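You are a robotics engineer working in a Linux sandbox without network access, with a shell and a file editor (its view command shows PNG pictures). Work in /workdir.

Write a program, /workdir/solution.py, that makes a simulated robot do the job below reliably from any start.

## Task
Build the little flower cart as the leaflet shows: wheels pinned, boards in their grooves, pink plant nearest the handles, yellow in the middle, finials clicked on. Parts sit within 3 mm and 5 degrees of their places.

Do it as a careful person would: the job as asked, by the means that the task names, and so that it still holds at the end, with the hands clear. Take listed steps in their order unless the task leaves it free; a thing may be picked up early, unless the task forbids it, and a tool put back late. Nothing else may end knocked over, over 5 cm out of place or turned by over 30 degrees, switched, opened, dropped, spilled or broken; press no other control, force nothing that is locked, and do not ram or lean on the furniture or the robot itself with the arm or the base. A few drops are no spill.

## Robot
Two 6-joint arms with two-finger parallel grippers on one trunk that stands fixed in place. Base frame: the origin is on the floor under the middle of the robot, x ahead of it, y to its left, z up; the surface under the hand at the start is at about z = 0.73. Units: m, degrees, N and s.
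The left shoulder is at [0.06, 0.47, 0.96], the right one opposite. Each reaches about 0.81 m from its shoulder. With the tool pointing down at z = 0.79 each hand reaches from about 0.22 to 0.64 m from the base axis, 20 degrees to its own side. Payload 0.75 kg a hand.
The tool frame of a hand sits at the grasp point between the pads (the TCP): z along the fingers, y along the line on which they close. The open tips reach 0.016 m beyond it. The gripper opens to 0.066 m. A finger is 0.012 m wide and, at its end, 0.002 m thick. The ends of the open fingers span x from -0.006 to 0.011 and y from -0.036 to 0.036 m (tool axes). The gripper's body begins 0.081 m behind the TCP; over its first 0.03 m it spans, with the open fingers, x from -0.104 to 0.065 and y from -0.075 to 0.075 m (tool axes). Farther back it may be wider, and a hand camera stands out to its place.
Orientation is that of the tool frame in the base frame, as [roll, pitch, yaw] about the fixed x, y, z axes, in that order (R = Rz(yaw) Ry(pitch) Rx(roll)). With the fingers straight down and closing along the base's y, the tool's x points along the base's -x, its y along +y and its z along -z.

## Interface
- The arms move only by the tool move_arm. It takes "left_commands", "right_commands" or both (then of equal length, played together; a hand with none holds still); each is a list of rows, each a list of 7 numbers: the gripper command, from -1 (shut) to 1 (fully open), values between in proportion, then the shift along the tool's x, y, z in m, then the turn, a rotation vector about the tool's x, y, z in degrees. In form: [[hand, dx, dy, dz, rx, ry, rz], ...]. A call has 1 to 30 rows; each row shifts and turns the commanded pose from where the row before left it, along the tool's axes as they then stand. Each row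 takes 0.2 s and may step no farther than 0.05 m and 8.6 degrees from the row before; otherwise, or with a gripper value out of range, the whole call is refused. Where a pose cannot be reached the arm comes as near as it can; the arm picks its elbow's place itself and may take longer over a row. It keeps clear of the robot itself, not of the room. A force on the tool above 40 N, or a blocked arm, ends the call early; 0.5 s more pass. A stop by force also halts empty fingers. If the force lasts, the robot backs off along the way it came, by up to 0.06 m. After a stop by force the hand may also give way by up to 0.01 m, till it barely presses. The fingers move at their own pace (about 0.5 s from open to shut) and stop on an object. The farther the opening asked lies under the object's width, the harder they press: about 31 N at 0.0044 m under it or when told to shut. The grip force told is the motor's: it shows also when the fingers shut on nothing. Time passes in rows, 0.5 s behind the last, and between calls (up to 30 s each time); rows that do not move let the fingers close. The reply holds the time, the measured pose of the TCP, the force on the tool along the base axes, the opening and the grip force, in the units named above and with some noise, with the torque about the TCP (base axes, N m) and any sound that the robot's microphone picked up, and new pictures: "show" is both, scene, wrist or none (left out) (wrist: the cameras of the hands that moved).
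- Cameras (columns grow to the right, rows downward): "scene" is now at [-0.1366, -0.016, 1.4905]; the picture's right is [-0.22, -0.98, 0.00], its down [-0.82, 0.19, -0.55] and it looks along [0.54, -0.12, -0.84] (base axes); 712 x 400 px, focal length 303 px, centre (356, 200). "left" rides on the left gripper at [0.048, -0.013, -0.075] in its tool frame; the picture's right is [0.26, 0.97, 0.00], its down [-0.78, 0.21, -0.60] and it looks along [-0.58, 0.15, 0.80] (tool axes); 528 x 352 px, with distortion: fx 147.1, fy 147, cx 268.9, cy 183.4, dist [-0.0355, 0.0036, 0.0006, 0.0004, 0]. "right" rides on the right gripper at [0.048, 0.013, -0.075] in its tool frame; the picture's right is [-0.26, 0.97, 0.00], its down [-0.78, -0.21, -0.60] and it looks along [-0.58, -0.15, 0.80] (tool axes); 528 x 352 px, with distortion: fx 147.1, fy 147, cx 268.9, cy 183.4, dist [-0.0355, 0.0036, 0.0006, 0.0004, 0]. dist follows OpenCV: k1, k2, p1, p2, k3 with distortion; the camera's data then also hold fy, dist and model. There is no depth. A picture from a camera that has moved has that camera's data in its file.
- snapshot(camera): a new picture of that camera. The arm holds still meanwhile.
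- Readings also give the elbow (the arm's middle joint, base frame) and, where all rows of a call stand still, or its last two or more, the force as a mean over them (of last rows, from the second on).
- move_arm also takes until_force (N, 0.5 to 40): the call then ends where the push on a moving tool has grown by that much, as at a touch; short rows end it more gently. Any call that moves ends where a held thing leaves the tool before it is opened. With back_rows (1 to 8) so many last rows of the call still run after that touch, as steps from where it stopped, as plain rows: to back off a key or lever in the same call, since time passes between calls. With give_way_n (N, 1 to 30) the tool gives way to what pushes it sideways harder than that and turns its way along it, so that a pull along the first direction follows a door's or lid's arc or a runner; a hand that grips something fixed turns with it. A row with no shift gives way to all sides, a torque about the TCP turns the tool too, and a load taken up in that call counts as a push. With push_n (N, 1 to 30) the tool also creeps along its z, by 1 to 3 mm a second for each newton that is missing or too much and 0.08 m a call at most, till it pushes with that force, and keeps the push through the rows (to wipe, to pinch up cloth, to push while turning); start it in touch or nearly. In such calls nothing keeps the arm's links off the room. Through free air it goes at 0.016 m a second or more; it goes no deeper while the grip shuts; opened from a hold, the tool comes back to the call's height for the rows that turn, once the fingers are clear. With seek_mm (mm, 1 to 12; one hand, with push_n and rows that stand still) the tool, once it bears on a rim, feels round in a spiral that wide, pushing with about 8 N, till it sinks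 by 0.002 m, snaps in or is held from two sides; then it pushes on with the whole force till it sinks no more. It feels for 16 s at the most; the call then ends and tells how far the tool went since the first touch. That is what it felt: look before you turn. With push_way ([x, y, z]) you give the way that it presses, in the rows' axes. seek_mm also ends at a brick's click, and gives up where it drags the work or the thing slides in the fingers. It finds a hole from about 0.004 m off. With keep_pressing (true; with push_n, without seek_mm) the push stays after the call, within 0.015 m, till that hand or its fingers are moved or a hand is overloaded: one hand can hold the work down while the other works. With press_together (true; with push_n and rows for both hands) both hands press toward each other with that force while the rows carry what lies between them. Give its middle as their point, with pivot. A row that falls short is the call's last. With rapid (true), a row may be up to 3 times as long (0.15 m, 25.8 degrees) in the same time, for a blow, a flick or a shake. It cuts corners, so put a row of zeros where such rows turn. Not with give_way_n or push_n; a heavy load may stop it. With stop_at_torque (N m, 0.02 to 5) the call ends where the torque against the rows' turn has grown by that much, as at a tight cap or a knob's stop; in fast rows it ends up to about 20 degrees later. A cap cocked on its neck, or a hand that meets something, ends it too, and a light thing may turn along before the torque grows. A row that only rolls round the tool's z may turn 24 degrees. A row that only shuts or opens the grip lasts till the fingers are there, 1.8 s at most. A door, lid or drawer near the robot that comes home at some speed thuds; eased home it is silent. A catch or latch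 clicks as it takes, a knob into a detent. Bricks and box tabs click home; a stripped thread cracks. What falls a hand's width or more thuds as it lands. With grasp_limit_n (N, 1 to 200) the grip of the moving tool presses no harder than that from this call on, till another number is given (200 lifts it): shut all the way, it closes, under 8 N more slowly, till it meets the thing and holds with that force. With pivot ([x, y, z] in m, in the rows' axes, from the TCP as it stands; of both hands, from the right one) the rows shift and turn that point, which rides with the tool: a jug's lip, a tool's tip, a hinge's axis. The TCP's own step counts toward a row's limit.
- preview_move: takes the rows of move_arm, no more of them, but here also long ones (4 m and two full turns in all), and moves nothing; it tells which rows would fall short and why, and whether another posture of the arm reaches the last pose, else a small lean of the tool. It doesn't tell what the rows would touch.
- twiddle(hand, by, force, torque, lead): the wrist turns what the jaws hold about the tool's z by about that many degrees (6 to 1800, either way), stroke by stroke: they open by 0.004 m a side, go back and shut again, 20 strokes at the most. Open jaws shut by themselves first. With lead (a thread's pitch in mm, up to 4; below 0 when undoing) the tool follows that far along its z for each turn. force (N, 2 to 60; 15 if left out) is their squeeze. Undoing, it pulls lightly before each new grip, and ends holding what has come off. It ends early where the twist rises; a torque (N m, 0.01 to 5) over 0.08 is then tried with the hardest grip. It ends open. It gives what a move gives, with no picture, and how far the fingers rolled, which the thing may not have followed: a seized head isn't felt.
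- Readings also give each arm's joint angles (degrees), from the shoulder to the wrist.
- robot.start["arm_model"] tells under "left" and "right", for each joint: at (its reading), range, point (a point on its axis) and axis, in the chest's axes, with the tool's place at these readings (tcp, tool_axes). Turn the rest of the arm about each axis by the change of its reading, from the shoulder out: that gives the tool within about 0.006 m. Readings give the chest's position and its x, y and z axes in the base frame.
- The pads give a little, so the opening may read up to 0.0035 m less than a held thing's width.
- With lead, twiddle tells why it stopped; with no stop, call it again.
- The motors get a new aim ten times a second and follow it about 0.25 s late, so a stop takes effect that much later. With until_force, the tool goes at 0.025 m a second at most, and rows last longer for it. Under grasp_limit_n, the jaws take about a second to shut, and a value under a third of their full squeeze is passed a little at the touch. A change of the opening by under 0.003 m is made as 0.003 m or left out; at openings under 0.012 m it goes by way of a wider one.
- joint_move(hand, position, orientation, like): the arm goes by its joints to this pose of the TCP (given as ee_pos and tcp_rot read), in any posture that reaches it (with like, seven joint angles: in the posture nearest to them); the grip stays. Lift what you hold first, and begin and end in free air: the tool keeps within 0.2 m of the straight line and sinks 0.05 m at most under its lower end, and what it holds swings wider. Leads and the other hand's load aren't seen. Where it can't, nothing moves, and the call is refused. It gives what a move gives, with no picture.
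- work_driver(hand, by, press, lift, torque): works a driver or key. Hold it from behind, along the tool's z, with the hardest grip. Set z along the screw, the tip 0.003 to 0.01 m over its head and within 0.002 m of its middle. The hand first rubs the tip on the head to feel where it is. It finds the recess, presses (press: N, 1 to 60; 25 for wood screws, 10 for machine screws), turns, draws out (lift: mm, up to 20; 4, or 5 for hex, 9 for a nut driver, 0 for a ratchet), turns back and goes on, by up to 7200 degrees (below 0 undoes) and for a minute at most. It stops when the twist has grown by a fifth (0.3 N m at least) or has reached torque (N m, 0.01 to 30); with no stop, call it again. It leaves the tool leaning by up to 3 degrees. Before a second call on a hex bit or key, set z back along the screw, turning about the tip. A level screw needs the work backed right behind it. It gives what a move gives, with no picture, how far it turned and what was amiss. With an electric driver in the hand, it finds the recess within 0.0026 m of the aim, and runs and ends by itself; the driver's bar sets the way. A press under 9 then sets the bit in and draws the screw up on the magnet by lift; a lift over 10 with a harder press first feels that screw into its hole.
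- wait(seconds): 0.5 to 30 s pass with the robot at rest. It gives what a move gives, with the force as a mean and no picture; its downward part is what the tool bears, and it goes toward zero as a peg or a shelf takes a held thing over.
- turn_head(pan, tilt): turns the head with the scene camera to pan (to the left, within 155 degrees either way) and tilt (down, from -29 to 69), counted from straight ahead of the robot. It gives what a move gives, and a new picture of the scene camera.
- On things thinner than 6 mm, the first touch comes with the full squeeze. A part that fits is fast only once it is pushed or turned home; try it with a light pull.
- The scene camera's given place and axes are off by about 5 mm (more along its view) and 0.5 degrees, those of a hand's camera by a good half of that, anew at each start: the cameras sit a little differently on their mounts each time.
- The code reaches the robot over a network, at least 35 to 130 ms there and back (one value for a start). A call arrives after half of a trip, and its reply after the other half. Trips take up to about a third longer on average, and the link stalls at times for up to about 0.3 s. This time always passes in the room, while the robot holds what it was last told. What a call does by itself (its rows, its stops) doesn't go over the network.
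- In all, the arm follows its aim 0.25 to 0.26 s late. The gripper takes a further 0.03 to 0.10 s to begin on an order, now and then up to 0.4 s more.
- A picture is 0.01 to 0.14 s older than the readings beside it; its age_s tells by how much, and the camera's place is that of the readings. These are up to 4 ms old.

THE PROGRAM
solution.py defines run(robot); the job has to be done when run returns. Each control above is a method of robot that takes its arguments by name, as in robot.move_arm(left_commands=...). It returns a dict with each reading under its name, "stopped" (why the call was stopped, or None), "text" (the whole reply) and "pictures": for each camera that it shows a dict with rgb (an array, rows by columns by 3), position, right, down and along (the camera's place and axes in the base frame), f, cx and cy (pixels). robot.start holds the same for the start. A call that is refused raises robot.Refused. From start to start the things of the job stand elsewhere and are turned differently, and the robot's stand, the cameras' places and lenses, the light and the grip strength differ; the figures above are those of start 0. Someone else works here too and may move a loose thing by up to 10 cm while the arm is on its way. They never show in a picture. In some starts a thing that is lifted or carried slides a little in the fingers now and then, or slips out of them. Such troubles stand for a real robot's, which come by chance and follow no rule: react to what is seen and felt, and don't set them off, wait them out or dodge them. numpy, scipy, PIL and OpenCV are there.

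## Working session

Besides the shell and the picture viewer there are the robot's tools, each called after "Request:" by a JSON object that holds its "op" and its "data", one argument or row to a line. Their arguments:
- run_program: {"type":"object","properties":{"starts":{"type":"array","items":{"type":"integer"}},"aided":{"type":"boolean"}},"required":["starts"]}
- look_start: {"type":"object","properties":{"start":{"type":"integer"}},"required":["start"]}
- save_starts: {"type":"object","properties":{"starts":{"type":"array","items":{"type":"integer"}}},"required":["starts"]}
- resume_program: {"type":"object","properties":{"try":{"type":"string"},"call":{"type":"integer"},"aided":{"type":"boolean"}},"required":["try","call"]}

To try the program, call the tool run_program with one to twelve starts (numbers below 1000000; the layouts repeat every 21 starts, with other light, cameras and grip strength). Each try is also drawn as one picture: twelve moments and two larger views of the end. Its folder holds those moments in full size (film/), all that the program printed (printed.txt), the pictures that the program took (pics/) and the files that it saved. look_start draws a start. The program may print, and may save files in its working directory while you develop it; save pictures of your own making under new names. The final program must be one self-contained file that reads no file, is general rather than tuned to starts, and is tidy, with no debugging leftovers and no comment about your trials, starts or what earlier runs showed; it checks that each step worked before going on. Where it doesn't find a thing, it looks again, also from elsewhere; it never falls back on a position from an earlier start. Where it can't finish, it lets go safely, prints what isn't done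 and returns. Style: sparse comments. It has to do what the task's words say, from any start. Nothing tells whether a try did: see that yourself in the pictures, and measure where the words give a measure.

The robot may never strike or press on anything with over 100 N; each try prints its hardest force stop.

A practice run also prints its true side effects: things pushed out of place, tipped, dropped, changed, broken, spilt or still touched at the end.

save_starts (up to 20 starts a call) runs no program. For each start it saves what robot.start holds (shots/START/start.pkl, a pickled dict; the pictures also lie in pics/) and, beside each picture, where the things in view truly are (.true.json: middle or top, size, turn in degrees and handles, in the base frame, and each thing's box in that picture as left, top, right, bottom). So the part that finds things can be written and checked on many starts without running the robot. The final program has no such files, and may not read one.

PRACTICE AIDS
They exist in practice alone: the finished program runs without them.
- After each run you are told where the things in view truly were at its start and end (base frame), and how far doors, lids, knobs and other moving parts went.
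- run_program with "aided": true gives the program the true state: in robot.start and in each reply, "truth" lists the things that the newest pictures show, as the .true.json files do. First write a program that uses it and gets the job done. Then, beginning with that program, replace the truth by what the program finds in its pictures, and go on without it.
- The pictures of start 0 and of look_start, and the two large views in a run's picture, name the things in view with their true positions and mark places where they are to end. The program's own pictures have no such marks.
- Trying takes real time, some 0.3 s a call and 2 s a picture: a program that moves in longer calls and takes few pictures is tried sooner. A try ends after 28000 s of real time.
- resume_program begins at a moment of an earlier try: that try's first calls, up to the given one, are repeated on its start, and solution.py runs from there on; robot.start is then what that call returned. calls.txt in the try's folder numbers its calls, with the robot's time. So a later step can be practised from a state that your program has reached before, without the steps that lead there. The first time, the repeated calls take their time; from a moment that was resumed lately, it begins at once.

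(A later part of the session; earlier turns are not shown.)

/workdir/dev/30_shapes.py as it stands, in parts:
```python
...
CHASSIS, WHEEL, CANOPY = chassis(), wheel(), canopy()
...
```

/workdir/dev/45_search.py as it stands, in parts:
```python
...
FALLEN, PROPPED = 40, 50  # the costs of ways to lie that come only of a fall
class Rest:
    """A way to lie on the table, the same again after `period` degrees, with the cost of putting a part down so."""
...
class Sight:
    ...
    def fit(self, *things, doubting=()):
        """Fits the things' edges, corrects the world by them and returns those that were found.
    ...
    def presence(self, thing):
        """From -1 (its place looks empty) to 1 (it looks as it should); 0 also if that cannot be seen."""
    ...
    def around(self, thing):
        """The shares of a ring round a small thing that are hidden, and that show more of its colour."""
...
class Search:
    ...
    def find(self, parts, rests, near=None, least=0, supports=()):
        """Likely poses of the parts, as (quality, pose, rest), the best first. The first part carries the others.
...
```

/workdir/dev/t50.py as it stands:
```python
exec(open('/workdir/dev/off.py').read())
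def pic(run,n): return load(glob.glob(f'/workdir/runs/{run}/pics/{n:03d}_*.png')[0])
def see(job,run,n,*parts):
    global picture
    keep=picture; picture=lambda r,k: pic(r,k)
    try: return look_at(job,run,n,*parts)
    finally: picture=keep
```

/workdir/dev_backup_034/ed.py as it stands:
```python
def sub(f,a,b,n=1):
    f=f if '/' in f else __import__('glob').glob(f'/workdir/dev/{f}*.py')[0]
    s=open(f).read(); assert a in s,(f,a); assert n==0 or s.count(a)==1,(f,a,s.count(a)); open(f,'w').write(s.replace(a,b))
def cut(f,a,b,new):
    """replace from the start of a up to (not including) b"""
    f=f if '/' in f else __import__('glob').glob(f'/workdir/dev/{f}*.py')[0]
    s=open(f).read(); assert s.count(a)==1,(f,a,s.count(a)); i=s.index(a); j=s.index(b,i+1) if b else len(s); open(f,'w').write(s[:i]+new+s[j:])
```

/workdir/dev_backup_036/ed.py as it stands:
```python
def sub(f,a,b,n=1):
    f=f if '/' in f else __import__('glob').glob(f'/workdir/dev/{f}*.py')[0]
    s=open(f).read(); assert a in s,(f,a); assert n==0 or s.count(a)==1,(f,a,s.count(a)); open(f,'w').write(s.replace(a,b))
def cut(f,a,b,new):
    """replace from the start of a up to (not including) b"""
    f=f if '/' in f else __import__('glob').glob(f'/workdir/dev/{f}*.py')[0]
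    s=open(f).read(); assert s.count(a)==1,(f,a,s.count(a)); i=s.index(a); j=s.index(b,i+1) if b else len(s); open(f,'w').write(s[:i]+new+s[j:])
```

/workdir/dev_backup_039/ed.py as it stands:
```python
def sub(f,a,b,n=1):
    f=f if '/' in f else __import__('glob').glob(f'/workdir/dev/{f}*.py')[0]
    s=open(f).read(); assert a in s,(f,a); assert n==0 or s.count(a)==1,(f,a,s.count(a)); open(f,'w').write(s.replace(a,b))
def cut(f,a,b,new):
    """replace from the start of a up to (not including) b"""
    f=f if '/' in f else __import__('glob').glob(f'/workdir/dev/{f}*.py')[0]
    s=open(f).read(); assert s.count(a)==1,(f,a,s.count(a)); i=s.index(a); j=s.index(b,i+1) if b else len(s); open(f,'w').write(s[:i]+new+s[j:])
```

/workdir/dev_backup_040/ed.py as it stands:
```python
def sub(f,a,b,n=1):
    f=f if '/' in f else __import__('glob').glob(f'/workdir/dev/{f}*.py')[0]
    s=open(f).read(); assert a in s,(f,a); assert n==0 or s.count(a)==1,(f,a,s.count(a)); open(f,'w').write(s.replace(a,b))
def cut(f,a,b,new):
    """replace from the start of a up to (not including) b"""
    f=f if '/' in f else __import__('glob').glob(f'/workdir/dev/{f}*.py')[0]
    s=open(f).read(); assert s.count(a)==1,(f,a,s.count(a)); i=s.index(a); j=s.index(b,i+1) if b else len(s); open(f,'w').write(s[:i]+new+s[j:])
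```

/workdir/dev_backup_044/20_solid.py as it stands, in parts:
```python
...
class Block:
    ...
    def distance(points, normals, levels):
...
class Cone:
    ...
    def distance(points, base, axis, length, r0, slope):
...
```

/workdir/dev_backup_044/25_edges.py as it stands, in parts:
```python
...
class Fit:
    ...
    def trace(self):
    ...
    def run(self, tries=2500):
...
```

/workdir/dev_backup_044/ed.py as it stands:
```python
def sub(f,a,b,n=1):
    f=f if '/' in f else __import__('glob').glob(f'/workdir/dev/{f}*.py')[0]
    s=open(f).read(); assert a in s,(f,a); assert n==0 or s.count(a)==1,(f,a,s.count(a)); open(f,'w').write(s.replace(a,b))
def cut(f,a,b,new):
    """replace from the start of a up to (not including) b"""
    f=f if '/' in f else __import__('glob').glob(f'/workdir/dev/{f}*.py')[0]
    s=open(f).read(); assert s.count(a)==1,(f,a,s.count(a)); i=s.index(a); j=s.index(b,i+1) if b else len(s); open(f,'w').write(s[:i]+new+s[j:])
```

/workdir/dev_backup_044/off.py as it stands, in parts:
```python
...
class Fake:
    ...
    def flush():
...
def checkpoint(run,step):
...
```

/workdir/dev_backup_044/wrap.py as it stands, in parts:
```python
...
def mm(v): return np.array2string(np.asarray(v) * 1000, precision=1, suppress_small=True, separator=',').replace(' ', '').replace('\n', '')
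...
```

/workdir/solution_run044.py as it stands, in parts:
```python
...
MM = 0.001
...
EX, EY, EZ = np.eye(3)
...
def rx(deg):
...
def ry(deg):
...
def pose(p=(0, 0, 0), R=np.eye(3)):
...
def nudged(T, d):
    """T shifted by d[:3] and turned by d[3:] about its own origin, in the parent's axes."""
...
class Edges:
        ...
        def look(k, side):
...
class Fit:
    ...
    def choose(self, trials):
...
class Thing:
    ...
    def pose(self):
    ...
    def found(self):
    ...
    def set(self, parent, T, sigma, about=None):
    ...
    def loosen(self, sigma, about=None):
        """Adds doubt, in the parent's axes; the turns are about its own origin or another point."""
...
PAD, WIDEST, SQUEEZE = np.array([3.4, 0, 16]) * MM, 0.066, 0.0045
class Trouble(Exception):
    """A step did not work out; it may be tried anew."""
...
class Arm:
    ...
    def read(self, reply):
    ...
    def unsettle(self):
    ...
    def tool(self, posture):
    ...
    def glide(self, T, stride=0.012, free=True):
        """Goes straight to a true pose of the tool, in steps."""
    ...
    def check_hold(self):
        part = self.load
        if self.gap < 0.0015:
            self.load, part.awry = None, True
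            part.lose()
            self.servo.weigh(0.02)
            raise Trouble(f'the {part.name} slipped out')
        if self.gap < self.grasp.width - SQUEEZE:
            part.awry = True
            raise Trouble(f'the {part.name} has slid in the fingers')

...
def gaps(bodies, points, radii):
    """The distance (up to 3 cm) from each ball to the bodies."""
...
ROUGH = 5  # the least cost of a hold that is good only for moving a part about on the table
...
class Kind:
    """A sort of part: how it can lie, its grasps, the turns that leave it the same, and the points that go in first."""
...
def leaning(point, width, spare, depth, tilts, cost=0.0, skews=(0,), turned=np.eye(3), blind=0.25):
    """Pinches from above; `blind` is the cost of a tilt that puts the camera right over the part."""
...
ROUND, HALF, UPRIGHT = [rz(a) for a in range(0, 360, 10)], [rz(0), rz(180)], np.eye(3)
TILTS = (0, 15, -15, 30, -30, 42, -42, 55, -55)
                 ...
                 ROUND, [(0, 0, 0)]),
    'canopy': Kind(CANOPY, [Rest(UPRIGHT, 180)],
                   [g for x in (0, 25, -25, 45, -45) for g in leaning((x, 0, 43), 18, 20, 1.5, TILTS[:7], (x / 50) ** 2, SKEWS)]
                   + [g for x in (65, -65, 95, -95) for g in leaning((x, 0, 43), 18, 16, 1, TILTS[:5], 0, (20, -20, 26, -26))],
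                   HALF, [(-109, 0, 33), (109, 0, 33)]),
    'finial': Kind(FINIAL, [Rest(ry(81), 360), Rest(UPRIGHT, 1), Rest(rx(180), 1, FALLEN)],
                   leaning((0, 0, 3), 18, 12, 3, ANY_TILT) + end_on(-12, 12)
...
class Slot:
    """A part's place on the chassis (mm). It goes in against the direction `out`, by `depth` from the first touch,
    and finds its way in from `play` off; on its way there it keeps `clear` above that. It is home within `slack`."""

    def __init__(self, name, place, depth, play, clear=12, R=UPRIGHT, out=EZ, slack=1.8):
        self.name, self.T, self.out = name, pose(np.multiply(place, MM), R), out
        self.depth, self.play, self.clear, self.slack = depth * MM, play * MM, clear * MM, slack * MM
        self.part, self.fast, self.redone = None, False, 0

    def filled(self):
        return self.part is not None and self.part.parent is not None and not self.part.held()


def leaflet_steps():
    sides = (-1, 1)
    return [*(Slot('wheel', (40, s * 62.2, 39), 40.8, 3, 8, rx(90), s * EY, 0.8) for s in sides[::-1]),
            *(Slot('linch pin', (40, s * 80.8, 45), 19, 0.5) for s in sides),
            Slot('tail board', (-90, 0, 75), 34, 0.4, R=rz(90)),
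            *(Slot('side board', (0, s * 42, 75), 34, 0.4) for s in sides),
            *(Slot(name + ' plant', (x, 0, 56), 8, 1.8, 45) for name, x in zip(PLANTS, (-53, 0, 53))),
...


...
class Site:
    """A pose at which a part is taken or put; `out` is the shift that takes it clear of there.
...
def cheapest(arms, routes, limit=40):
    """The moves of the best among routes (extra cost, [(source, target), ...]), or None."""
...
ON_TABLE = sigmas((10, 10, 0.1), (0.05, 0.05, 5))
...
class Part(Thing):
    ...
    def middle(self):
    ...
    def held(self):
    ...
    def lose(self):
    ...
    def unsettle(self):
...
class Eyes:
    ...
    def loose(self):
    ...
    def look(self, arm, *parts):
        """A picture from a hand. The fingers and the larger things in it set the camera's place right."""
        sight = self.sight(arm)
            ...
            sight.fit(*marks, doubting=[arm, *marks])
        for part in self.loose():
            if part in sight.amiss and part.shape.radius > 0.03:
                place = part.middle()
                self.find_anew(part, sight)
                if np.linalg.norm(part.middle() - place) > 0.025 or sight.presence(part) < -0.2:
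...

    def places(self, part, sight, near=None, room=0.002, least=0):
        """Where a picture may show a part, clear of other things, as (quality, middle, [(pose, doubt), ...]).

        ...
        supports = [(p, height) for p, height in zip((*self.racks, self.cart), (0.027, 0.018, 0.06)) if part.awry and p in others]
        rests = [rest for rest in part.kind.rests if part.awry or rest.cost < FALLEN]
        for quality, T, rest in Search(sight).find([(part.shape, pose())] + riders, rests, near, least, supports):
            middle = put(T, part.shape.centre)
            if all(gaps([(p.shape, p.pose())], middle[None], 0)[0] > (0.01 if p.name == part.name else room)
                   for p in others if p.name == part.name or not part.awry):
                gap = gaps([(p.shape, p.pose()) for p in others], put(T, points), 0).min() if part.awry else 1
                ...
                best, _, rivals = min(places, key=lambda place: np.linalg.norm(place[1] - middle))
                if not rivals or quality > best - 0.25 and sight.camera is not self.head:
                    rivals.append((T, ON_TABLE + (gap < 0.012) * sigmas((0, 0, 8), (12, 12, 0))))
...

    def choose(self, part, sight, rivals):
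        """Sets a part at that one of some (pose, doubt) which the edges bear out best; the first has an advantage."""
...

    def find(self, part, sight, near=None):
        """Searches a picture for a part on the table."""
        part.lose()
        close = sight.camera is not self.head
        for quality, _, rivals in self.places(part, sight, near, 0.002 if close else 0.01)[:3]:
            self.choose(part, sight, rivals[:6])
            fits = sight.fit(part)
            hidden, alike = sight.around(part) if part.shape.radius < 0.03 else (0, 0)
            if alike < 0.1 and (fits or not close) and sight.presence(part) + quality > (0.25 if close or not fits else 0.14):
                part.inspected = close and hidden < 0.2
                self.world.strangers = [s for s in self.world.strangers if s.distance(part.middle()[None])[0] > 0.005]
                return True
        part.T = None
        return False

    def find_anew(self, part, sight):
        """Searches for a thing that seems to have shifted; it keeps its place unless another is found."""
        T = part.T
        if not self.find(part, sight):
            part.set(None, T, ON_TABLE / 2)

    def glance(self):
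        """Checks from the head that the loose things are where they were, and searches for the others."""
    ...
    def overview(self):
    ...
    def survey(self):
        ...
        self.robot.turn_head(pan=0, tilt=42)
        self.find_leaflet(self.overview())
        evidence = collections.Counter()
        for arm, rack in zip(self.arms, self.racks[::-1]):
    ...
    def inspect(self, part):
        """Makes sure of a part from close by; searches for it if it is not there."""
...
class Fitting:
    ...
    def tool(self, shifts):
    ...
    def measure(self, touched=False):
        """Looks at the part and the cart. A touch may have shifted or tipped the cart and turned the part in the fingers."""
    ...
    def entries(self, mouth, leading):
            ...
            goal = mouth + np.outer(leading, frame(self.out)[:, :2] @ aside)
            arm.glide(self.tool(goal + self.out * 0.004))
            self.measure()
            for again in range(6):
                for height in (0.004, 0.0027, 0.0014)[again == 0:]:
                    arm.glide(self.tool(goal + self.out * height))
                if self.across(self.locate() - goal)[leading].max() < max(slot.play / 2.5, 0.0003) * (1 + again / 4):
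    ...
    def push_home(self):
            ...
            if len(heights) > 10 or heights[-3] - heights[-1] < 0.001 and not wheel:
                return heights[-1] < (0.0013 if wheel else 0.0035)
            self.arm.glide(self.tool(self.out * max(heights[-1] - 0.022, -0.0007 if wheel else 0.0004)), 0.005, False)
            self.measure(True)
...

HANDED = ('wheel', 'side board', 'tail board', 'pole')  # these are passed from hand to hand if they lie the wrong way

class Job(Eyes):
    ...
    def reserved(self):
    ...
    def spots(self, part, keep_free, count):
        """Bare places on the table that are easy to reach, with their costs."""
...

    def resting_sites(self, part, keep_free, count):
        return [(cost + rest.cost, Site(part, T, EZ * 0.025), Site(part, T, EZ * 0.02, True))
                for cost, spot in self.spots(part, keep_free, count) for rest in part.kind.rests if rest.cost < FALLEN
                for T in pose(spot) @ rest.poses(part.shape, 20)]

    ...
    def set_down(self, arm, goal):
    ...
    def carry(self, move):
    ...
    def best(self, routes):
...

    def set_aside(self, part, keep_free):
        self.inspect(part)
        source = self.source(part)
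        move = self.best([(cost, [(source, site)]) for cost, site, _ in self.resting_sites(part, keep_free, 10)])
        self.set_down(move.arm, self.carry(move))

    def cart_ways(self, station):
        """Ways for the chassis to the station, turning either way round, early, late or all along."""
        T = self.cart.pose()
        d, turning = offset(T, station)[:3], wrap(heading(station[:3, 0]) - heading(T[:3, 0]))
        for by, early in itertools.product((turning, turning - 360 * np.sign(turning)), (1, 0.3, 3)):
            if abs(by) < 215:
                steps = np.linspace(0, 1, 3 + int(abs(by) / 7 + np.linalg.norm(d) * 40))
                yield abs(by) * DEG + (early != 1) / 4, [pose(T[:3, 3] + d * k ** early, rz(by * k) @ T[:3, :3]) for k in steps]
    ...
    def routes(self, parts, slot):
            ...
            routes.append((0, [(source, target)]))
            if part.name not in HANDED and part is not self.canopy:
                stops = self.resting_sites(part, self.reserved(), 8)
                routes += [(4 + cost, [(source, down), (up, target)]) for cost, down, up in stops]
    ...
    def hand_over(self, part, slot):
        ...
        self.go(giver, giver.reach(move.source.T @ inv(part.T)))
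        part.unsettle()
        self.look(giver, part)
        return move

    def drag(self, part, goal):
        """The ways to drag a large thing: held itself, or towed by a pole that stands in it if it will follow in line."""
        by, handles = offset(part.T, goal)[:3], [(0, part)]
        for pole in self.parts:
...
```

View /workdir/pics/a.png

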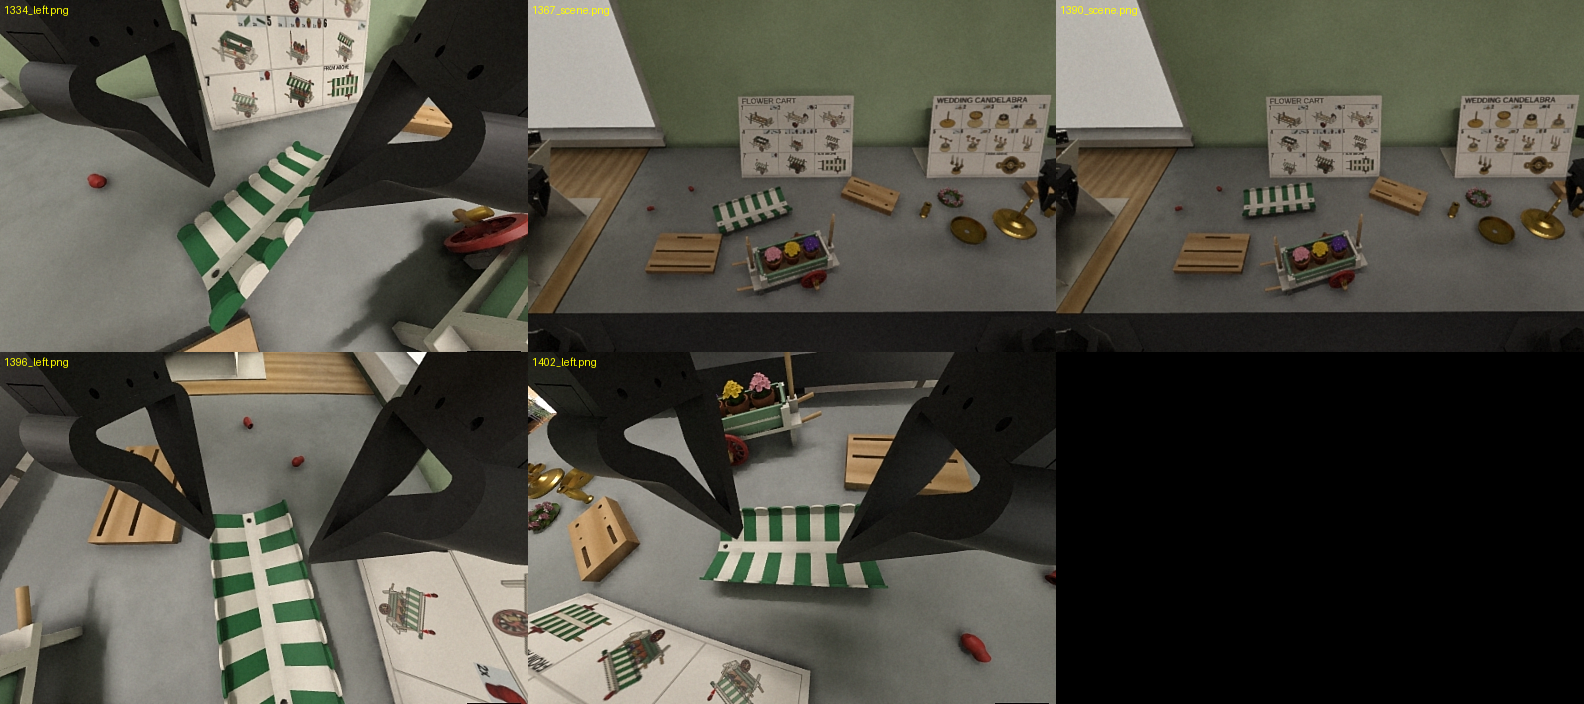

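```bash
cd /workdir; grep -h -A12 "TAKE side board" runs/043_start7[58]/log.txt | grep "gap" | head -4; grep -h "gap 0\.\|gap -" runs/04[35]*/log.txt | head; cat > /tmp/ed1.py <<'E'
exec(open('/workdir/dev/ed.py').read())
# canopy on its back
sub('55',"""    'canopy': Kind(CANOPY, [Rest(UPRIGHT, 180)],""","""    'canopy': Kind(CANOPY, [Rest(UPRIGHT, 180), Rest(rx(180), 180, FALLEN), Rest(rx(144), 360, FALLEN)],""")
sub('55',"""(20, -20, 26, -26))],
                   HALF,""","""(20, -20, 26, -26))]
                   + [g for y in (54, -54) for g in leaning((0, y, 8), 2, 18, 2, TILTS[3:7], ROUGH, turned=rx(180))],
                   HALF,""")
sub('70',"HANDED = ('wheel', 'side board', 'tail board', 'pole')  # these are passed from hand to hand if they lie the wrong way",
    "HANDED = ('wheel', 'side board', 'tail board', 'pole', 'canopy')  # passed from hand to hand if they lie the wrong way")
sub('70',"if part.name not in HANDED and part is not self.canopy:","if part.name not in HANDED:")
sub('50',"        if self.gap < 0.0015:\n","        if self.gap < 0.0015 and self.grasp.width > SQUEEZE:\n")
sub('70',"""        part.unsettle()
        self.look(giver, part)
        return move
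""","""        part.unsettle()
        sight = self.look(giver, part)
        if part not in sight.found and sight.presence(part) < 0:
            part.awry = True
            raise Trouble(f'the {part.name} has slid in the fingers')
        return move
""")
# laying down whatever is held
sub('70',"""    def resting_sites(self, part, keep_free, count):
        return [(cost + rest.cost, Site(part, T, EZ * 0.025), Site(part, T, EZ * 0.02, True))
                for cost, spot in self.spots(part, keep_free, count) for rest in part.kind.rests if rest.cost < FALLEN
""","""    def resting_sites(self, part, rests, keep_free, count):
        return [(cost + rest.cost, Site(part, T, EZ * 0.025), Site(part, T, EZ * 0.02, True))
                for cost, spot in self.spots(part, keep_free, count) for rest in rests if rest.cost < FALLEN
""")
sub('70',"self.resting_sites(part, self.reserved(), 8)","self.resting_sites(part, part.kind.rests, self.reserved(), 8)")
cut('70',"    def set_aside(self, part, keep_free):","    def cart_ways",'''    def set_aside(self, part, keep_free):
        """Puts a part down on a bare spot: as it can lie or, if the hold on it does not allow that, as it hangs."""
        def routes(rests):
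            return [(cost, [(source, site)]) for cost, site, _ in self.resting_sites(part, rests, keep_free, 10)]

        self.inspect(part)
        source, rests = self.source(part), part.kind.rests
        if part.held() and not cheapest(self.arms, routes(rests)):
            part.awry, rests = True, [Rest(ry(tilt) @ part.T[:3, :3], 360) for tilt in (180, 150, 210, 138, 222)]
        move = self.best(routes(rests))
        self.set_down(move.arm, self.carry(move))

''')
# fitting
sub('55','''and finds its way in from `play` off; on its way there it keeps `clear` above that. It is home within `slack`."""

    def __init__(self, name, place, depth, play, clear=12, R=UPRIGHT, out=EZ, slack=1.8):
        self.name, self.T, self.out = name, pose(np.multiply(place, MM), R), out
        self.depth, self.play, self.clear, self.slack = depth * MM, play * MM, clear * MM, slack * MM
''','''and finds its way in from `play` off; on its way there it keeps `clear` above that. It is home within `slack`,
    and may be let go from as high as `drop`."""

    def __init__(self, name, place, depth, play, clear=12, R=UPRIGHT, out=EZ, slack=1.8, drop=3.5):
        self.name, self.T, self.out = name, pose(np.multiply(place, MM), R), out
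        self.depth, self.play, self.clear, self.slack, self.drop = np.multiply((depth, play, clear, slack, drop), MM)
''')
sub('55',"rx(90), s * EY, 0.8)","rx(90), s * EY, 0.8, 1.3)")
sub('55',"(40, s * 80.8, 45), 19, 0.5)","(40, s * 80.8, 45), 19, 0.5, drop=7)")
sub('65',"                return heights[-1] < (0.0013 if wheel else 0.0035)\n","                return heights[-1] < self.slot.drop\n")
sub('65',"""            arm.glide(self.tool(goal + self.out * 0.004))
            self.measure()
""","""            arm.glide(self.tool(goal + self.out * 0.004))
            if attempt % 4 == 3:
                self.part.unsettle()
            self.measure()
""")
sub('65',"""                yield
""","""                yield
                self.part.unsettle()
""")
# twins and shade
sub('60',"""            if all(gaps([(p.shape, p.pose())], middle[None], 0)[0] > (0.01 if p.name == part.name else room)
""","""            if all(p.distance(middle) > (room if p.name != part.name else 0.004 if p.inspected and close else 0.01)
""")
sub('60',"""        rests = [rest for rest in part.kind.rests if part.awry or rest.cost < FALLEN]
""","""        rests, close = [rest for rest in part.kind.rests if part.awry or rest.cost < FALLEN], sight.camera is not self.head
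""")
sub('60',"quality > best - 0.25 and sight.camera is not self.head:","quality > best - 0.25 and close:")
E
python /tmp/ed1.py; grep -n "def distance" -A14 dev/20_solid.py; grep -n "upgrade" -A12 dev/wrap.py | head -40; cat /tmp/z.py
```

```text
#578 757s gap 4.8
#690 877s gap 4.8
#730 947s gap 4.9
#838 1064s gap 4.9
#1957 2813s gap 0.0
42:    def distance(points, normals, levels):
43-        d = (points @ normals.transpose(2, 1, 0).reshape(3, -1)).reshape(len(points), 3, 2, len(levels))
44-        d = (d - levels.T.reshape(3, 2, -1)).max(2)
45-        return np.sqrt((np.maximum(d, 0) ** 2).sum(1)) + np.minimum(d.max(1), 0)
46-
47-    @staticmethod
48-    def normal(at, normals, levels):
49-        return normals[np.arange(len(at)), ((normals * at[:, None]).sum(-1) - levels).argmax(1)]
50-
51-
52-def box(colour, xs, ys, zs, **more):
53-    return Block(colour, (zs[0], *xs, *ys), (zs[1], *xs, *ys), **more)
54-
55-
56-class Cone:
--
96:    def distance(points, base, axis, length, r0, slope):
97-        z = points @ axis.T - (base * axis).sum(1)
98-        square = (points ** 2).sum(1)[:, None] - 2 * points @ base.T + (base ** 2).sum(1) - z * z
99-        side, end = np.sqrt(abs(square)) - r0 - slope * np.clip(z, 0, length), np.maximum(-z, z - length)
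100-        return np.hypot(np.maximum(side, 0), np.maximum(end, 0)) + np.minimum(np.maximum(side, end), 0)
101-
102-    @staticmethod
103-    def normal(at, base, axis, length, r0, slope):
104-        z = ((at - base) * axis).sum(1, keepdims=True)
105-        side = unit(unit(at - base - z * axis) - slope[:, None] * axis)
106-        return np.where(z < 1e-6, -axis, np.where(z > length[:, None] - 1e-6, axis, side))
107-
108-
109-class Ball:
110-    def __init__(self, colour, centre, r, edges=True):
--
134:    def distance(points, centre, r):
135-        return np.linalg.norm(points[:, None] - centre, axis=-1) - r
136-
137-    @staticmethod
138-    def normal(at, centre, r):
139-        return unit(at - centre)
140-
141-
142-def lathe(colour, profile, **more):
143-    """Cones along z through a profile of (z, r)."""
144-    return [Cone(colour, (0, 0, z0), (0, 0, z1), r0, r1, **more)
145-            for (z0, r0), (z1, r1) in zip(profile, profile[1:]) if z0 != z1]
146-
147-
148-def ring(r, z, n):
--
207:    def distance(self, points):
208-        """How far each point lies outside the shape; holes count as filled."""
209-        return np.min([kind.distance(points, *data).min(1) for kind, _, data in self.filled], 0)
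210-
211-
212-def cast(bodies, eye, rays):
213-    """What rays from eye meet among (shape, pose) bodies on the table: distance, colour, normal, body."""
214-    t = np.where(rays[:, 2] < -1e-6, (TABLE - 2e-4 - eye[2]) / np.minimum(rays[:, 2], -1e-6), 9.0)
215-    colour, normal = np.where(t < 1.6, GREY, UNKNOWN), np.tile(EZ, (len(rays), 1))
216-    which = np.full(len(rays), -1)
217-    for i, (shape, T) in enumerate(bodies):
218-        to = put(T, shape.centre) - eye
219-        along = rays @ to
220-        k = np.flatnonzero((to @ to - along ** 2 < shape.radius ** 2) & (along > -shape.radius))
221-        if len(k):
139:def upgrade(job):
140-    new = leaflet_steps()
141-    for a, b in zip(new, job.slots): a.part, a.fast = b.part, b.fast
142-    for p in job.parts + job.racks: p.__dict__.setdefault('last_seen', None); p.__dict__.setdefault('shunned', []); p.__dict__.setdefault('awry', p.__dict__.get('dropped', False))
143-    for a in job.arms: a.__dict__.setdefault('mishaps', 0)
144-    job.slots = new; d = job.__dict__; d.setdefault('checked', False); d.setdefault('chance', np.random.default_rng(0)); d['tugged'] = d['tugged'] if np.ndim(d.get('tugged')) else np.zeros(3); job.world.__dict__.setdefault('berth', 0.015); job.world.__dict__.setdefault('strangers', []); d.setdefault('surveyed', job.cart.found())
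145-    d.setdefault('station', job.cart.pose() if job.cart.found() and job.cart.T[0, 3] < 0.39 else None)
146-class Enough(BaseException): pass
147-def step_index(job):
148-    words, action = next(job.undone(), ('', None))
149-    if action is None: return 19
150-    if isinstance(action, functools.partial): return 2 + job.slots.index(action.args[0])
151-    return {'survey': 0, 'bring_cart': 1, 'click_finials': 17, 'put_rack_back': 18, 'check': 18}[action.__name__]
--
179:        job = unpack(RESUME[2]); upgrade(job)
180-        if HOOK: HOOK(job)
181-    else: job = Job(SPY)
182-    JOB[0] = job; Job = lambda robot: job
183-    try:
184-        real_run(SPY); flush(); note('END', step_index(job), [(s.name[:4], mm(offset(s.T, inv(job.cart.pose()) @ s.part.pose())[:3])) for s in job.slots if s.filled() and job.cart.found()])
185-    except Enough: print('ended at step', step_index(job))
186-    except Exception:
187-        flush(); note(traceback.format_exc()); print('failed', traceback.format_exc()[-200:])
188-    pickle.dump(TRUTH, open('truth.pkl', 'wb'))
import glob
from PIL import Image, ImageDraw
d='/workdir/runs/044_start105/pics/'
L=[462,467,499,509,566,571,584,592,597,603,609,616,639,649,655,660,667,690,700,706,711,718,728,739,745]
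ims=[]
for n in L:
    im=Image.open(d+'%d_left.png'%n).convert('RGB').rotate(180).crop((250,195,350,300)).resize((300,315),Image.BICUBIC); ImageDraw.Draw(im).text((4,4),str(n),fill=(255,255,0)); ims.append(im)
c=6; S=Image.new('RGB',(300*c,315*((len(ims)+c-1)//c)))
for k,i in enumerate(ims): S.paste(i,(k%c*300,k//c*315))
S.save('/workdir/pics/a.png')
```

```bash
cd /workdir; cat > /tmp/ed1.py <<'E'
exec(open('/workdir/dev/ed.py').read())
cut('60',"    def find(self, part, sight, near=None):","    def find_anew",'''    def find(self, part, sight, near=None):
        """Searches a picture for a part on the table.

        A small one must stand out from its surroundings, unless its twin may lie beside it. In shade its edges fade.
        """
        part.lose()
        close, small = sight.camera is not self.head, part.shape.radius < 0.03
        twins = [p.middle() for p in self.loose() if p.name == part.name and p.found()]
        for quality, middle, rivals in self.places(part, sight, near, 0.002 if close else 0.01)[:3]:
            self.choose(part, sight, rivals[:6])
            fits = sight.fit(part)
            hidden, alike = sight.around(part) if small else (0, 0)
            paired = fits and close and any(np.linalg.norm(twin - middle) < 0.05 for twin in twins)
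            least = (0.25 if fits else 0.7 if small else 9) if close else (0.14 if fits else 0.25)
            if alike < (0.35 if paired else 0.1) and sight.presence(part) + quality > least:
                part.inspected = close and bool(fits) and hidden < 0.2
                self.world.strangers = [s for s in self.world.strangers if s.distance(part.middle()[None])[0] > 0.005]
                return True
        part.T = None
        return False

''')
sub('70',"""        self.overview()
        wanted =""","""        for part in self.loose():
            part.inspected &= part.shape.radius > 0.03
        self.overview()
        wanted =""")
E
python /tmp/ed1.py; cat > /tmp/t3.py <<'E'
exec(open('/workdir/dev/t50.py').read())
job=checkpoint('045_start109',14)
c=job.canopy; c.lose(); c.awry=True
job.cart.loosen(ON_TABLE*3)
for n in (1367,1334,1390,1396,1402):
    c.lose()
    s=see(job,'044_start109',n)
    if n==1367:
        job.glance(); flush(); c.lose()
    t=time.time()
    print([(round(q,2),mm(m),len(r)) for q,m,r in job.places(c,s)], time.time()-t)
    job.find(c,s); flush()
    if c.found():
        src=job.source(c); mv=cheapest(job.arms,[(0,[(src,src)])]); print('take',mv and (mv[0].arm.side,mv[0].cost,mv[0].g))
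E
python /tmp/t3.py 2>&1 | cut -c1-600; grep -n "#18[0-9][0-9] \|#19[0-9][0-9] \|#20[0-3][0-9] " runs/045_start108/log.txt | cut -c1-160 | head -60
```

```text
#1367 0s find canopy [543.9 137.7 780.0 | 179.3 0.2 112.7]
  @1367 scene: (wheel 0.67) (board 0.66) (chassi 0.00) (finial 0.27) (finial 0.20) canopy 0.93/256~1.6 ; (canopy 0.63)
[(np.float64(0.41), '[544.9,138.2,754.5]', 1), (np.float64(0.25), '[567.8,144.7,754.5]', 1)] 1.9644861221313477
#1367 0s find canopy [543.9 137.6 780.0 | 179.3 0.2 112.8]
take ('left', np.float64(6.006535794082634), np.int64(330))
[(np.float64(0.35), '[547.3,142.4,755.1]', 1)] 7.349884510040283
#1334 0s find canopy [561.3 149.3 774.9 | 144.0 0.0 -67.7]
  @1334 left: f0.94 {no 0.40>0.44} !boardR 0.50/35~0.9 !chassi 0.47/70~5.3 !wheel 0.21/64~5.1 !side 0.97/7~5.1 ; canopy 0.93/385~1.9 ; (canopy 0.58)
take ('left', np.float64(6.936989904420777), np.int64(326))
[(np.float64(0.31), '[590.6,148.3,754.5]', 1), (np.float64(0.18), '[624.8,151.7,754.5]', 1), (np.float64(0.06), '[592.,104.8,754.5]', 1)] 1.519420862197876
#1390 0s find canopy [589.1 147.9 779.0 | 180.0 -0.0 98.1]
  @1390 scene: canopy 0.92/252~1.6 ; (canopy 0.60)
take ('left', np.float64(6.107428132723939), np.int64(326))
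[(np.float64(0.52), '[596.6,99.4,754.5]', 5), (np.float64(0.5), '[590.4,143.8,754.5]', 4), (np.float64(0.46), '[601.3,56.4,754.5]', 6), (np.float64(0.4), '[584.3,188.2,754.5]', 3)] 5.615550756454468
#1396 0s find canopy [595.3 101.0 779.0 | 180.0 -0.0 97.8]
  @1396 left: f0.97 boardR 0.90/93~2.5 chassi 0.91/27~12.8 ; <canopy [184.8, 45.4, 18.3, 18.6, 25.4]> canopy 0.96/450~2.2 ; (canopy 0.75)
take ('left', np.float64(6.050722706393437), np.int64(326))
[(np.float64(0.44), '[589.3,145.5,754.5]', 4), (np.float64(0.39), '[595.2,99.2,754.5]', 3), (np.float64(0.37), '[584.5,188.5,754.5]', 7), (np.float64(0.22), '[583.3,189.3,772.5]', 3), (np.float64(0.2), '[577.5,228.8,754.5]', 1)] 5.2721710205078125
#1402 0s find canopy [590.0 144.4 779.0 | 180.0 0.0 97.9]
  @1402 left: f0.92 wheelR 1.00/131~1.9 boardR 0.87/68~1.0 chassi 0.62/93~1.5 !pink 0.28/12~1.4 !yellow 0.31/14~1.6 !purple 0.31/6~1.9 wheel 0.47/36~1.8 pole 0.81/16~1.2 side 0.96/61~1.7 side 0.76/7~1.7 tail 0.59/12~1.3 ; <canopy [165.3, 67.3, 53.1, 64.2]> canopy 0.96/470~1.6 ; (canopy 0.77)
take ('left', np.float64(6.101101263212815), np.int64(326))
502:#1804 2408s TRUTH ball finial [587.,55.,739.] -55.0
503:#1804 2408s TRUTH ball finial [579.,37.,739.] 56.0
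504:#1804 2408s find finial [572.4 45.1 738.6 | -0.0 81.0 -119.9]
507:#1810 2424s find finial False
509:#1818 2452s find finial False
511:#1822 2467s find finial [574.0 47.3 738.6 | 0.0 81.0 -120.0]
513:#1827 2480s find finial False
515:#1835 2508s find finial False
517:#1839 2523s find finial [574.0 47.3 738.6 | 0.0 81.0 -120.0]
519:#1844 2537s find finial False
521:#1848 2546s find finial False
523:#1852 2554s find finial False
525:#1860 2580s find finial False
527:#1864 2587s find finial False
529:#1872 2612s find finial False
531:#1876 2621s find finial False
533:#1884 2644s find finial False
535:#1889 2655s find finial False
537:#1894 2670s find finial False
539:#1903 2696s find finial False
541:#1908 2708s find finial False
543:#1916 2730s find finial False
545:#1923 2747s find finial False
547:#1927 2754s find finial False
548:#1934 2772s TRUTH leaflet [824.,-715.,863.] -90.0
550:#1934 2772s find finial False
552:#1938 2780s find finial False
554:#1942 2787s find finial [568.9 36.6 742.0 | -0.0 -0.0 8.0]
556:#1942 2787s TAKE finial left cost 0.9 g5 skew 0 [568.9 36.6 742.0 | -0.0 -0.0 8.0] tilt 24 24
558:#1957 2813s gap 0.0
560:#1963 2818s RECOVER missed the finial
561:#1970 2834s TRUTH ball finial [599.,57.,739.] -61.0
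562:#1970 2834s TRUTH ball finial [420.,30.,739.] -37.0
563:#1970 2834s find finial [591.5 59.6 738.6 | 0.0 81.0 -142.6]
566:#1976 2849s find finial [592.1 60.2 738.6 | -0.0 81.0 -146.1]
568:#1976 2849s TAKE finial right cost 3.6 g1 skew 0 [516.9 -9.9 738.6 | -0.0 81.0 -74.7] tilt 27 56
570:#1985 2877s RECOVER the finial is not where it was
573:#1998 2908s find finial False
575:#2002 2917s find finial False
577:#2006 2930s find finial False
579:#2007 2930s find finial False
581:#2012 2946s find finial False
583:#2020 2972s find finial False
585:#2024 2980s find finial False
587:#2032 3006s find finial False
```

```bash
cd /workdir; cat > /tmp/t3b.py <<'E'
exec(open('/workdir/dev/t50.py').read())
job=checkpoint('045_start109',14)
c=job.canopy; c.lose(); c.awry=True
job.cart.loosen(ON_TABLE*3)
s=see(job,'044_start109',1367); job.glance(); flush()
for n in (1396,1402):
    c.lose()
    s=see(job,'044_start109',n)
    P=job.world.P.copy()
    for q,m,r in job.places(c,s):
        job.world.P=P.copy(); c.set(None,*r[0]); f=s.trace(c).run(1000); c.T=nudged(c.T,f.y[6:12])
        print(round(q,2),mm(m),'score %.1f match %.2f seen %.0f'%(f.score,f.match,f.seen),'presence %.2f'%s.presence(c))
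E
python /tmp/t3b.py 2>&1 | cut -c1-600; sed -n '/^class Fit/,$p' dev/25_edges.py
```

```text
#1367 0s find canopy [543.9 137.7 780.0 | 179.3 0.2 112.7]
  @1367 scene: (wheel 0.67) (board 0.66) (chassi 0.00) (finial 0.27) (finial 0.20) canopy 0.93/256~1.6 ; (canopy 0.63)
0.51 [590.8,143.6,754.5] score 223.5 match 0.99 seen 541 presence 0.77
0.46 [601.3,55.9,754.5] score 104.3 match 0.97 seen 257 presence 0.75
0.45 [598.7,100.4,754.5] score 44.9 match 0.27 seen 536 presence 0.70
0.4 [584.5,188.2,754.5] score 213.9 match 0.99 seen 541 presence 0.76
0.44 [589.4,145.3,754.5] score 157.0 match 0.95 seen 469 presence 0.77
0.36 [594.8,101.5,754.5] score 127.5 match 0.83 seen 445 presence 0.56
0.36 [584.5,188.,754.5] score 142.8 match 0.86 seen 451 presence 0.59
0.26 [584.8,187.2,772.5] score 61.2 match 0.28 seen 541 presence 0.33
0.19 [577.3,228.7,754.5] score 99.5 match 0.78 seen 348 presence 0.29
class Fit:
    """Nudges a camera and some bodies (six numbers each in y, prior covariance `spread`) till the edges agree.

    `riders` are the bodies that move with the camera. `match` is the share of the edges that was found.
    """

    def __init__(self, view, cam, bodies, wanted, spread, riders):
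        self.view, self.cam, self.bodies, self.wanted, self.riders = view, cam, bodies, wanted, riders
        self.spread = self.after = spread
        self.firm, self.y = np.linalg.inv(spread), np.zeros(len(spread))
        self.match = self.score = self.vague = 0.0
        self.matches, self.good = np.zeros(len(wanted)), np.zeros(len(wanted), bool)
        self.trace()

    def placed(self, y):
        return nudged(self.cam, y[:6]), [nudged(self.bodies[i][1], d) for i, d in zip(self.wanted, y[6:].reshape(-1, 6))]

    def trace(self):
        cam, poses = self.placed(self.y)
        bodies = [(shape, poses[self.wanted.index(i)] if i in self.wanted else cam @ inv(self.cam) @ T if i in self.riders else T)
                  for i, (shape, T) in enumerate(self.bodies)]
        self.edges = Edges(self.view, cam, bodies, self.wanted)
        self.seen = self.edges.seen.sum()

    def pixels(self, y):
        """Where the edge points fall for y, and how they move with it."""
        (cam, poses), e, n = self.placed(y), self.edges, len(self.edges.owner)
        T = np.array(poses)[e.owner]
        points = np.einsum('nij,nj->ni', T[:, :3, :3], e.local) + T[:, :3, 3]
        p = put(inv(cam), points)
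        uv = self.view.project(p)
        D = np.stack([self.view.project(p + 1e-5 * axis) - uv for axis in cam[:3, :3]], -1) / 1e-5
        J = np.zeros((n, 2, len(poses) + 1, 6))
        J[:, :, 0] = -np.concatenate([D, cross((points - cam[:3, 3])[:, None], D)], -1)
        J[np.arange(n), :, e.owner + 1] = np.concatenate([D, cross((points - T[:, :3, 3])[:, None], D)], -1)
        return uv, J.reshape(n, 2, len(y))

    def refine(self, y, reach, scales):
        """Robust least squares on the picture's edges within reach (px); returns y and its score."""
        e = self.edges
        e.uv = self.pixels(y)[0]
        found, strength = e.match(self.view, reach)
        rows = np.arange(len(found))
        for scale in scales:
            uv, J = self.pixels(y)
            J = np.einsum('nij,ni->nj', J, e.normal)
            miss = found - ((uv - e.uv) * e.normal).sum(1)[:, None]
            like = strength ** 2 / (1 + (miss / scale) ** 2) ** 2
            best = like.argmax(1)
            self.miss, self.like = miss[rows, best], like[rows, best]
            w = e.trust * self.like / max(scale, 0.6) ** 2
            self.after = np.linalg.inv(self.firm + (J.T * w) @ J)
            y = y + self.after @ (J.T @ (w * self.miss) - self.firm @ y)
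        return y, (e.weight * self.like).sum() - 0.5 * y @ self.firm @ y

    def settle(self, y):
        if self.vague > 4:
            y = self.refine(y, 7, (4, 3))[0]
        return self.refine(self.refine(y, 4, (2.5, 1.5))[0], 2, (1, 0.8))

    def foreseen(self, trust=1.0):
        """The covariance that a good picture would leave."""
        J = np.einsum('nij,ni->nj', self.pixels(self.y)[1], self.edges.normal)
        return np.linalg.inv(self.firm + trust * (J.T * self.edges.trust) @ J)

    def guesses(self, root, weights, tries):
        """A few well separated values of y that suit the picture, by an annealed random search along the columns of root."""
        rng, e = np.random.default_rng(1), self.edges
        k = rng.choice(len(weights), min(np.count_nonzero(weights), 250), replace=False, p=weights / weights.sum())
        uv, J = self.pixels(self.y)
        across = np.einsum('nij,ni->nj', J[k], e.normal[k]) @ root / np.sqrt(len(k))
        _, size, modes = np.linalg.svd(across, full_matrices=False)
        self.vague = max(self.vague, size[0])
        if size[0] < 1:
            return []
        size, root = size[size > 0.4], root @ modes[size > 0.4].T
        move = (J[k] @ root).reshape(-1, len(size))
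        probe = (e.normal[k][:, :, None] * e.way[k][:, None]).reshape(-1, 6).astype(np.float32)
        blurs = [blur for blur in (4, 4, 3, 3, 2, 2, 1.5, 1.5, 1) if blur < max(size[0] * 0.7, 1.6)]
        count = 50 + int(tries * min(1, size[0] / 8) ** 1.5)
        z = rng.normal(size=(count, len(size))) * 1.5 * (size > min(blurs[0] / 2, size[0] / 3))
        for blur in blurs:
            at = uv[k] + (z @ move.T).reshape(len(z), -1, 2)
            s = sum(np.einsum('ijk,jk->ij', self.view.sample(g, at), probe[:, 3 * i:3 * i + 3])
                    for i, g in enumerate(self.view.slopes(blur)))
            s = np.where(e.either[k], abs(s), s)
            score = (s / (abs(s) + 0.35 * e.expected[k])).mean(1) - 0.002 * (z * z).sum(1)
            rest, kept = z[np.argsort(-score)[:300]], []
            while len(rest) and len(kept) < 6 * blur:
                kept.append(rest[0])
                rest = rest[np.linalg.norm((rest - rest[0]) * size, axis=1) > blur]
            z = np.repeat(kept, 40, 0)
            jitter = rng.normal(size=z.shape) * np.minimum(0.6 * blur / size, 0.7) * (rng.random(z.shape) < size / blur)
            z += jitter * (np.arange(len(z)) % 40 > 0)[:, None]
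        return [self.y + root @ z for z in kept[:4]]

    def choose(self, trials):
        self.y = max(trials, key=lambda trial: trial[1])[0]

    def polish(self):
        e = self.edges
        self.y, self.score = self.refine(self.y, 3, (1.2, 0.8, 0.6, 0.5))
        hit = (self.like > 0.04) & (abs(self.miss) < 0.8)
        hits, total = (np.bincount(e.owner, e.weight ** 2 * counted, len(e.seen)) for counted in (hit, 1))
        self.match, self.matches = hits.sum() / total.sum(), hits / (total + 1e-9)

    def run(self, tries=2500):
        if self.seen > 2:
            self.choose(map(self.settle, [self.y] + self.guesses(np.linalg.cholesky(self.spread), self.edges.trust, tries)))
            self.trace()
        if self.seen <= 2:
            return self
        self.polish()
        e = self.edges
        if self.vague > 3:
            for k in np.flatnonzero((self.matches < 0.75) & (e.seen > 12) & (len(e.seen) > 1)):
                own = slice(6 * k + 6, 6 * k + 12)
                root = 1.3 * np.eye(len(self.y))[:, own] @ np.linalg.cholesky(np.linalg.inv(self.firm[own, own]))
                guesses = self.guesses(root, e.trust * (e.owner == k), tries)[:2]
                self.choose(self.refine(y, 3, (2, 1.2, 0.8)) for y in [self.y] + guesses)
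            self.choose([self.refine(self.y, 2, (1, 0.8)), self.settle(self.y)])
            self.polish()
        self.good = (e.seen > 3) & (self.matches > min(0.38 + 0.02 * self.vague, 0.55))
        self.good &= e.seen[self.good].sum() > max(min(3 + 2 * self.vague, 30), 0.25 * self.seen)
        if self.good.any() and not self.good[e.owner].all():
            e.trust *= self.good[e.owner]
            self.y = self.refine(self.y, 2, (0.6, 0.5))[0]
        return self
```

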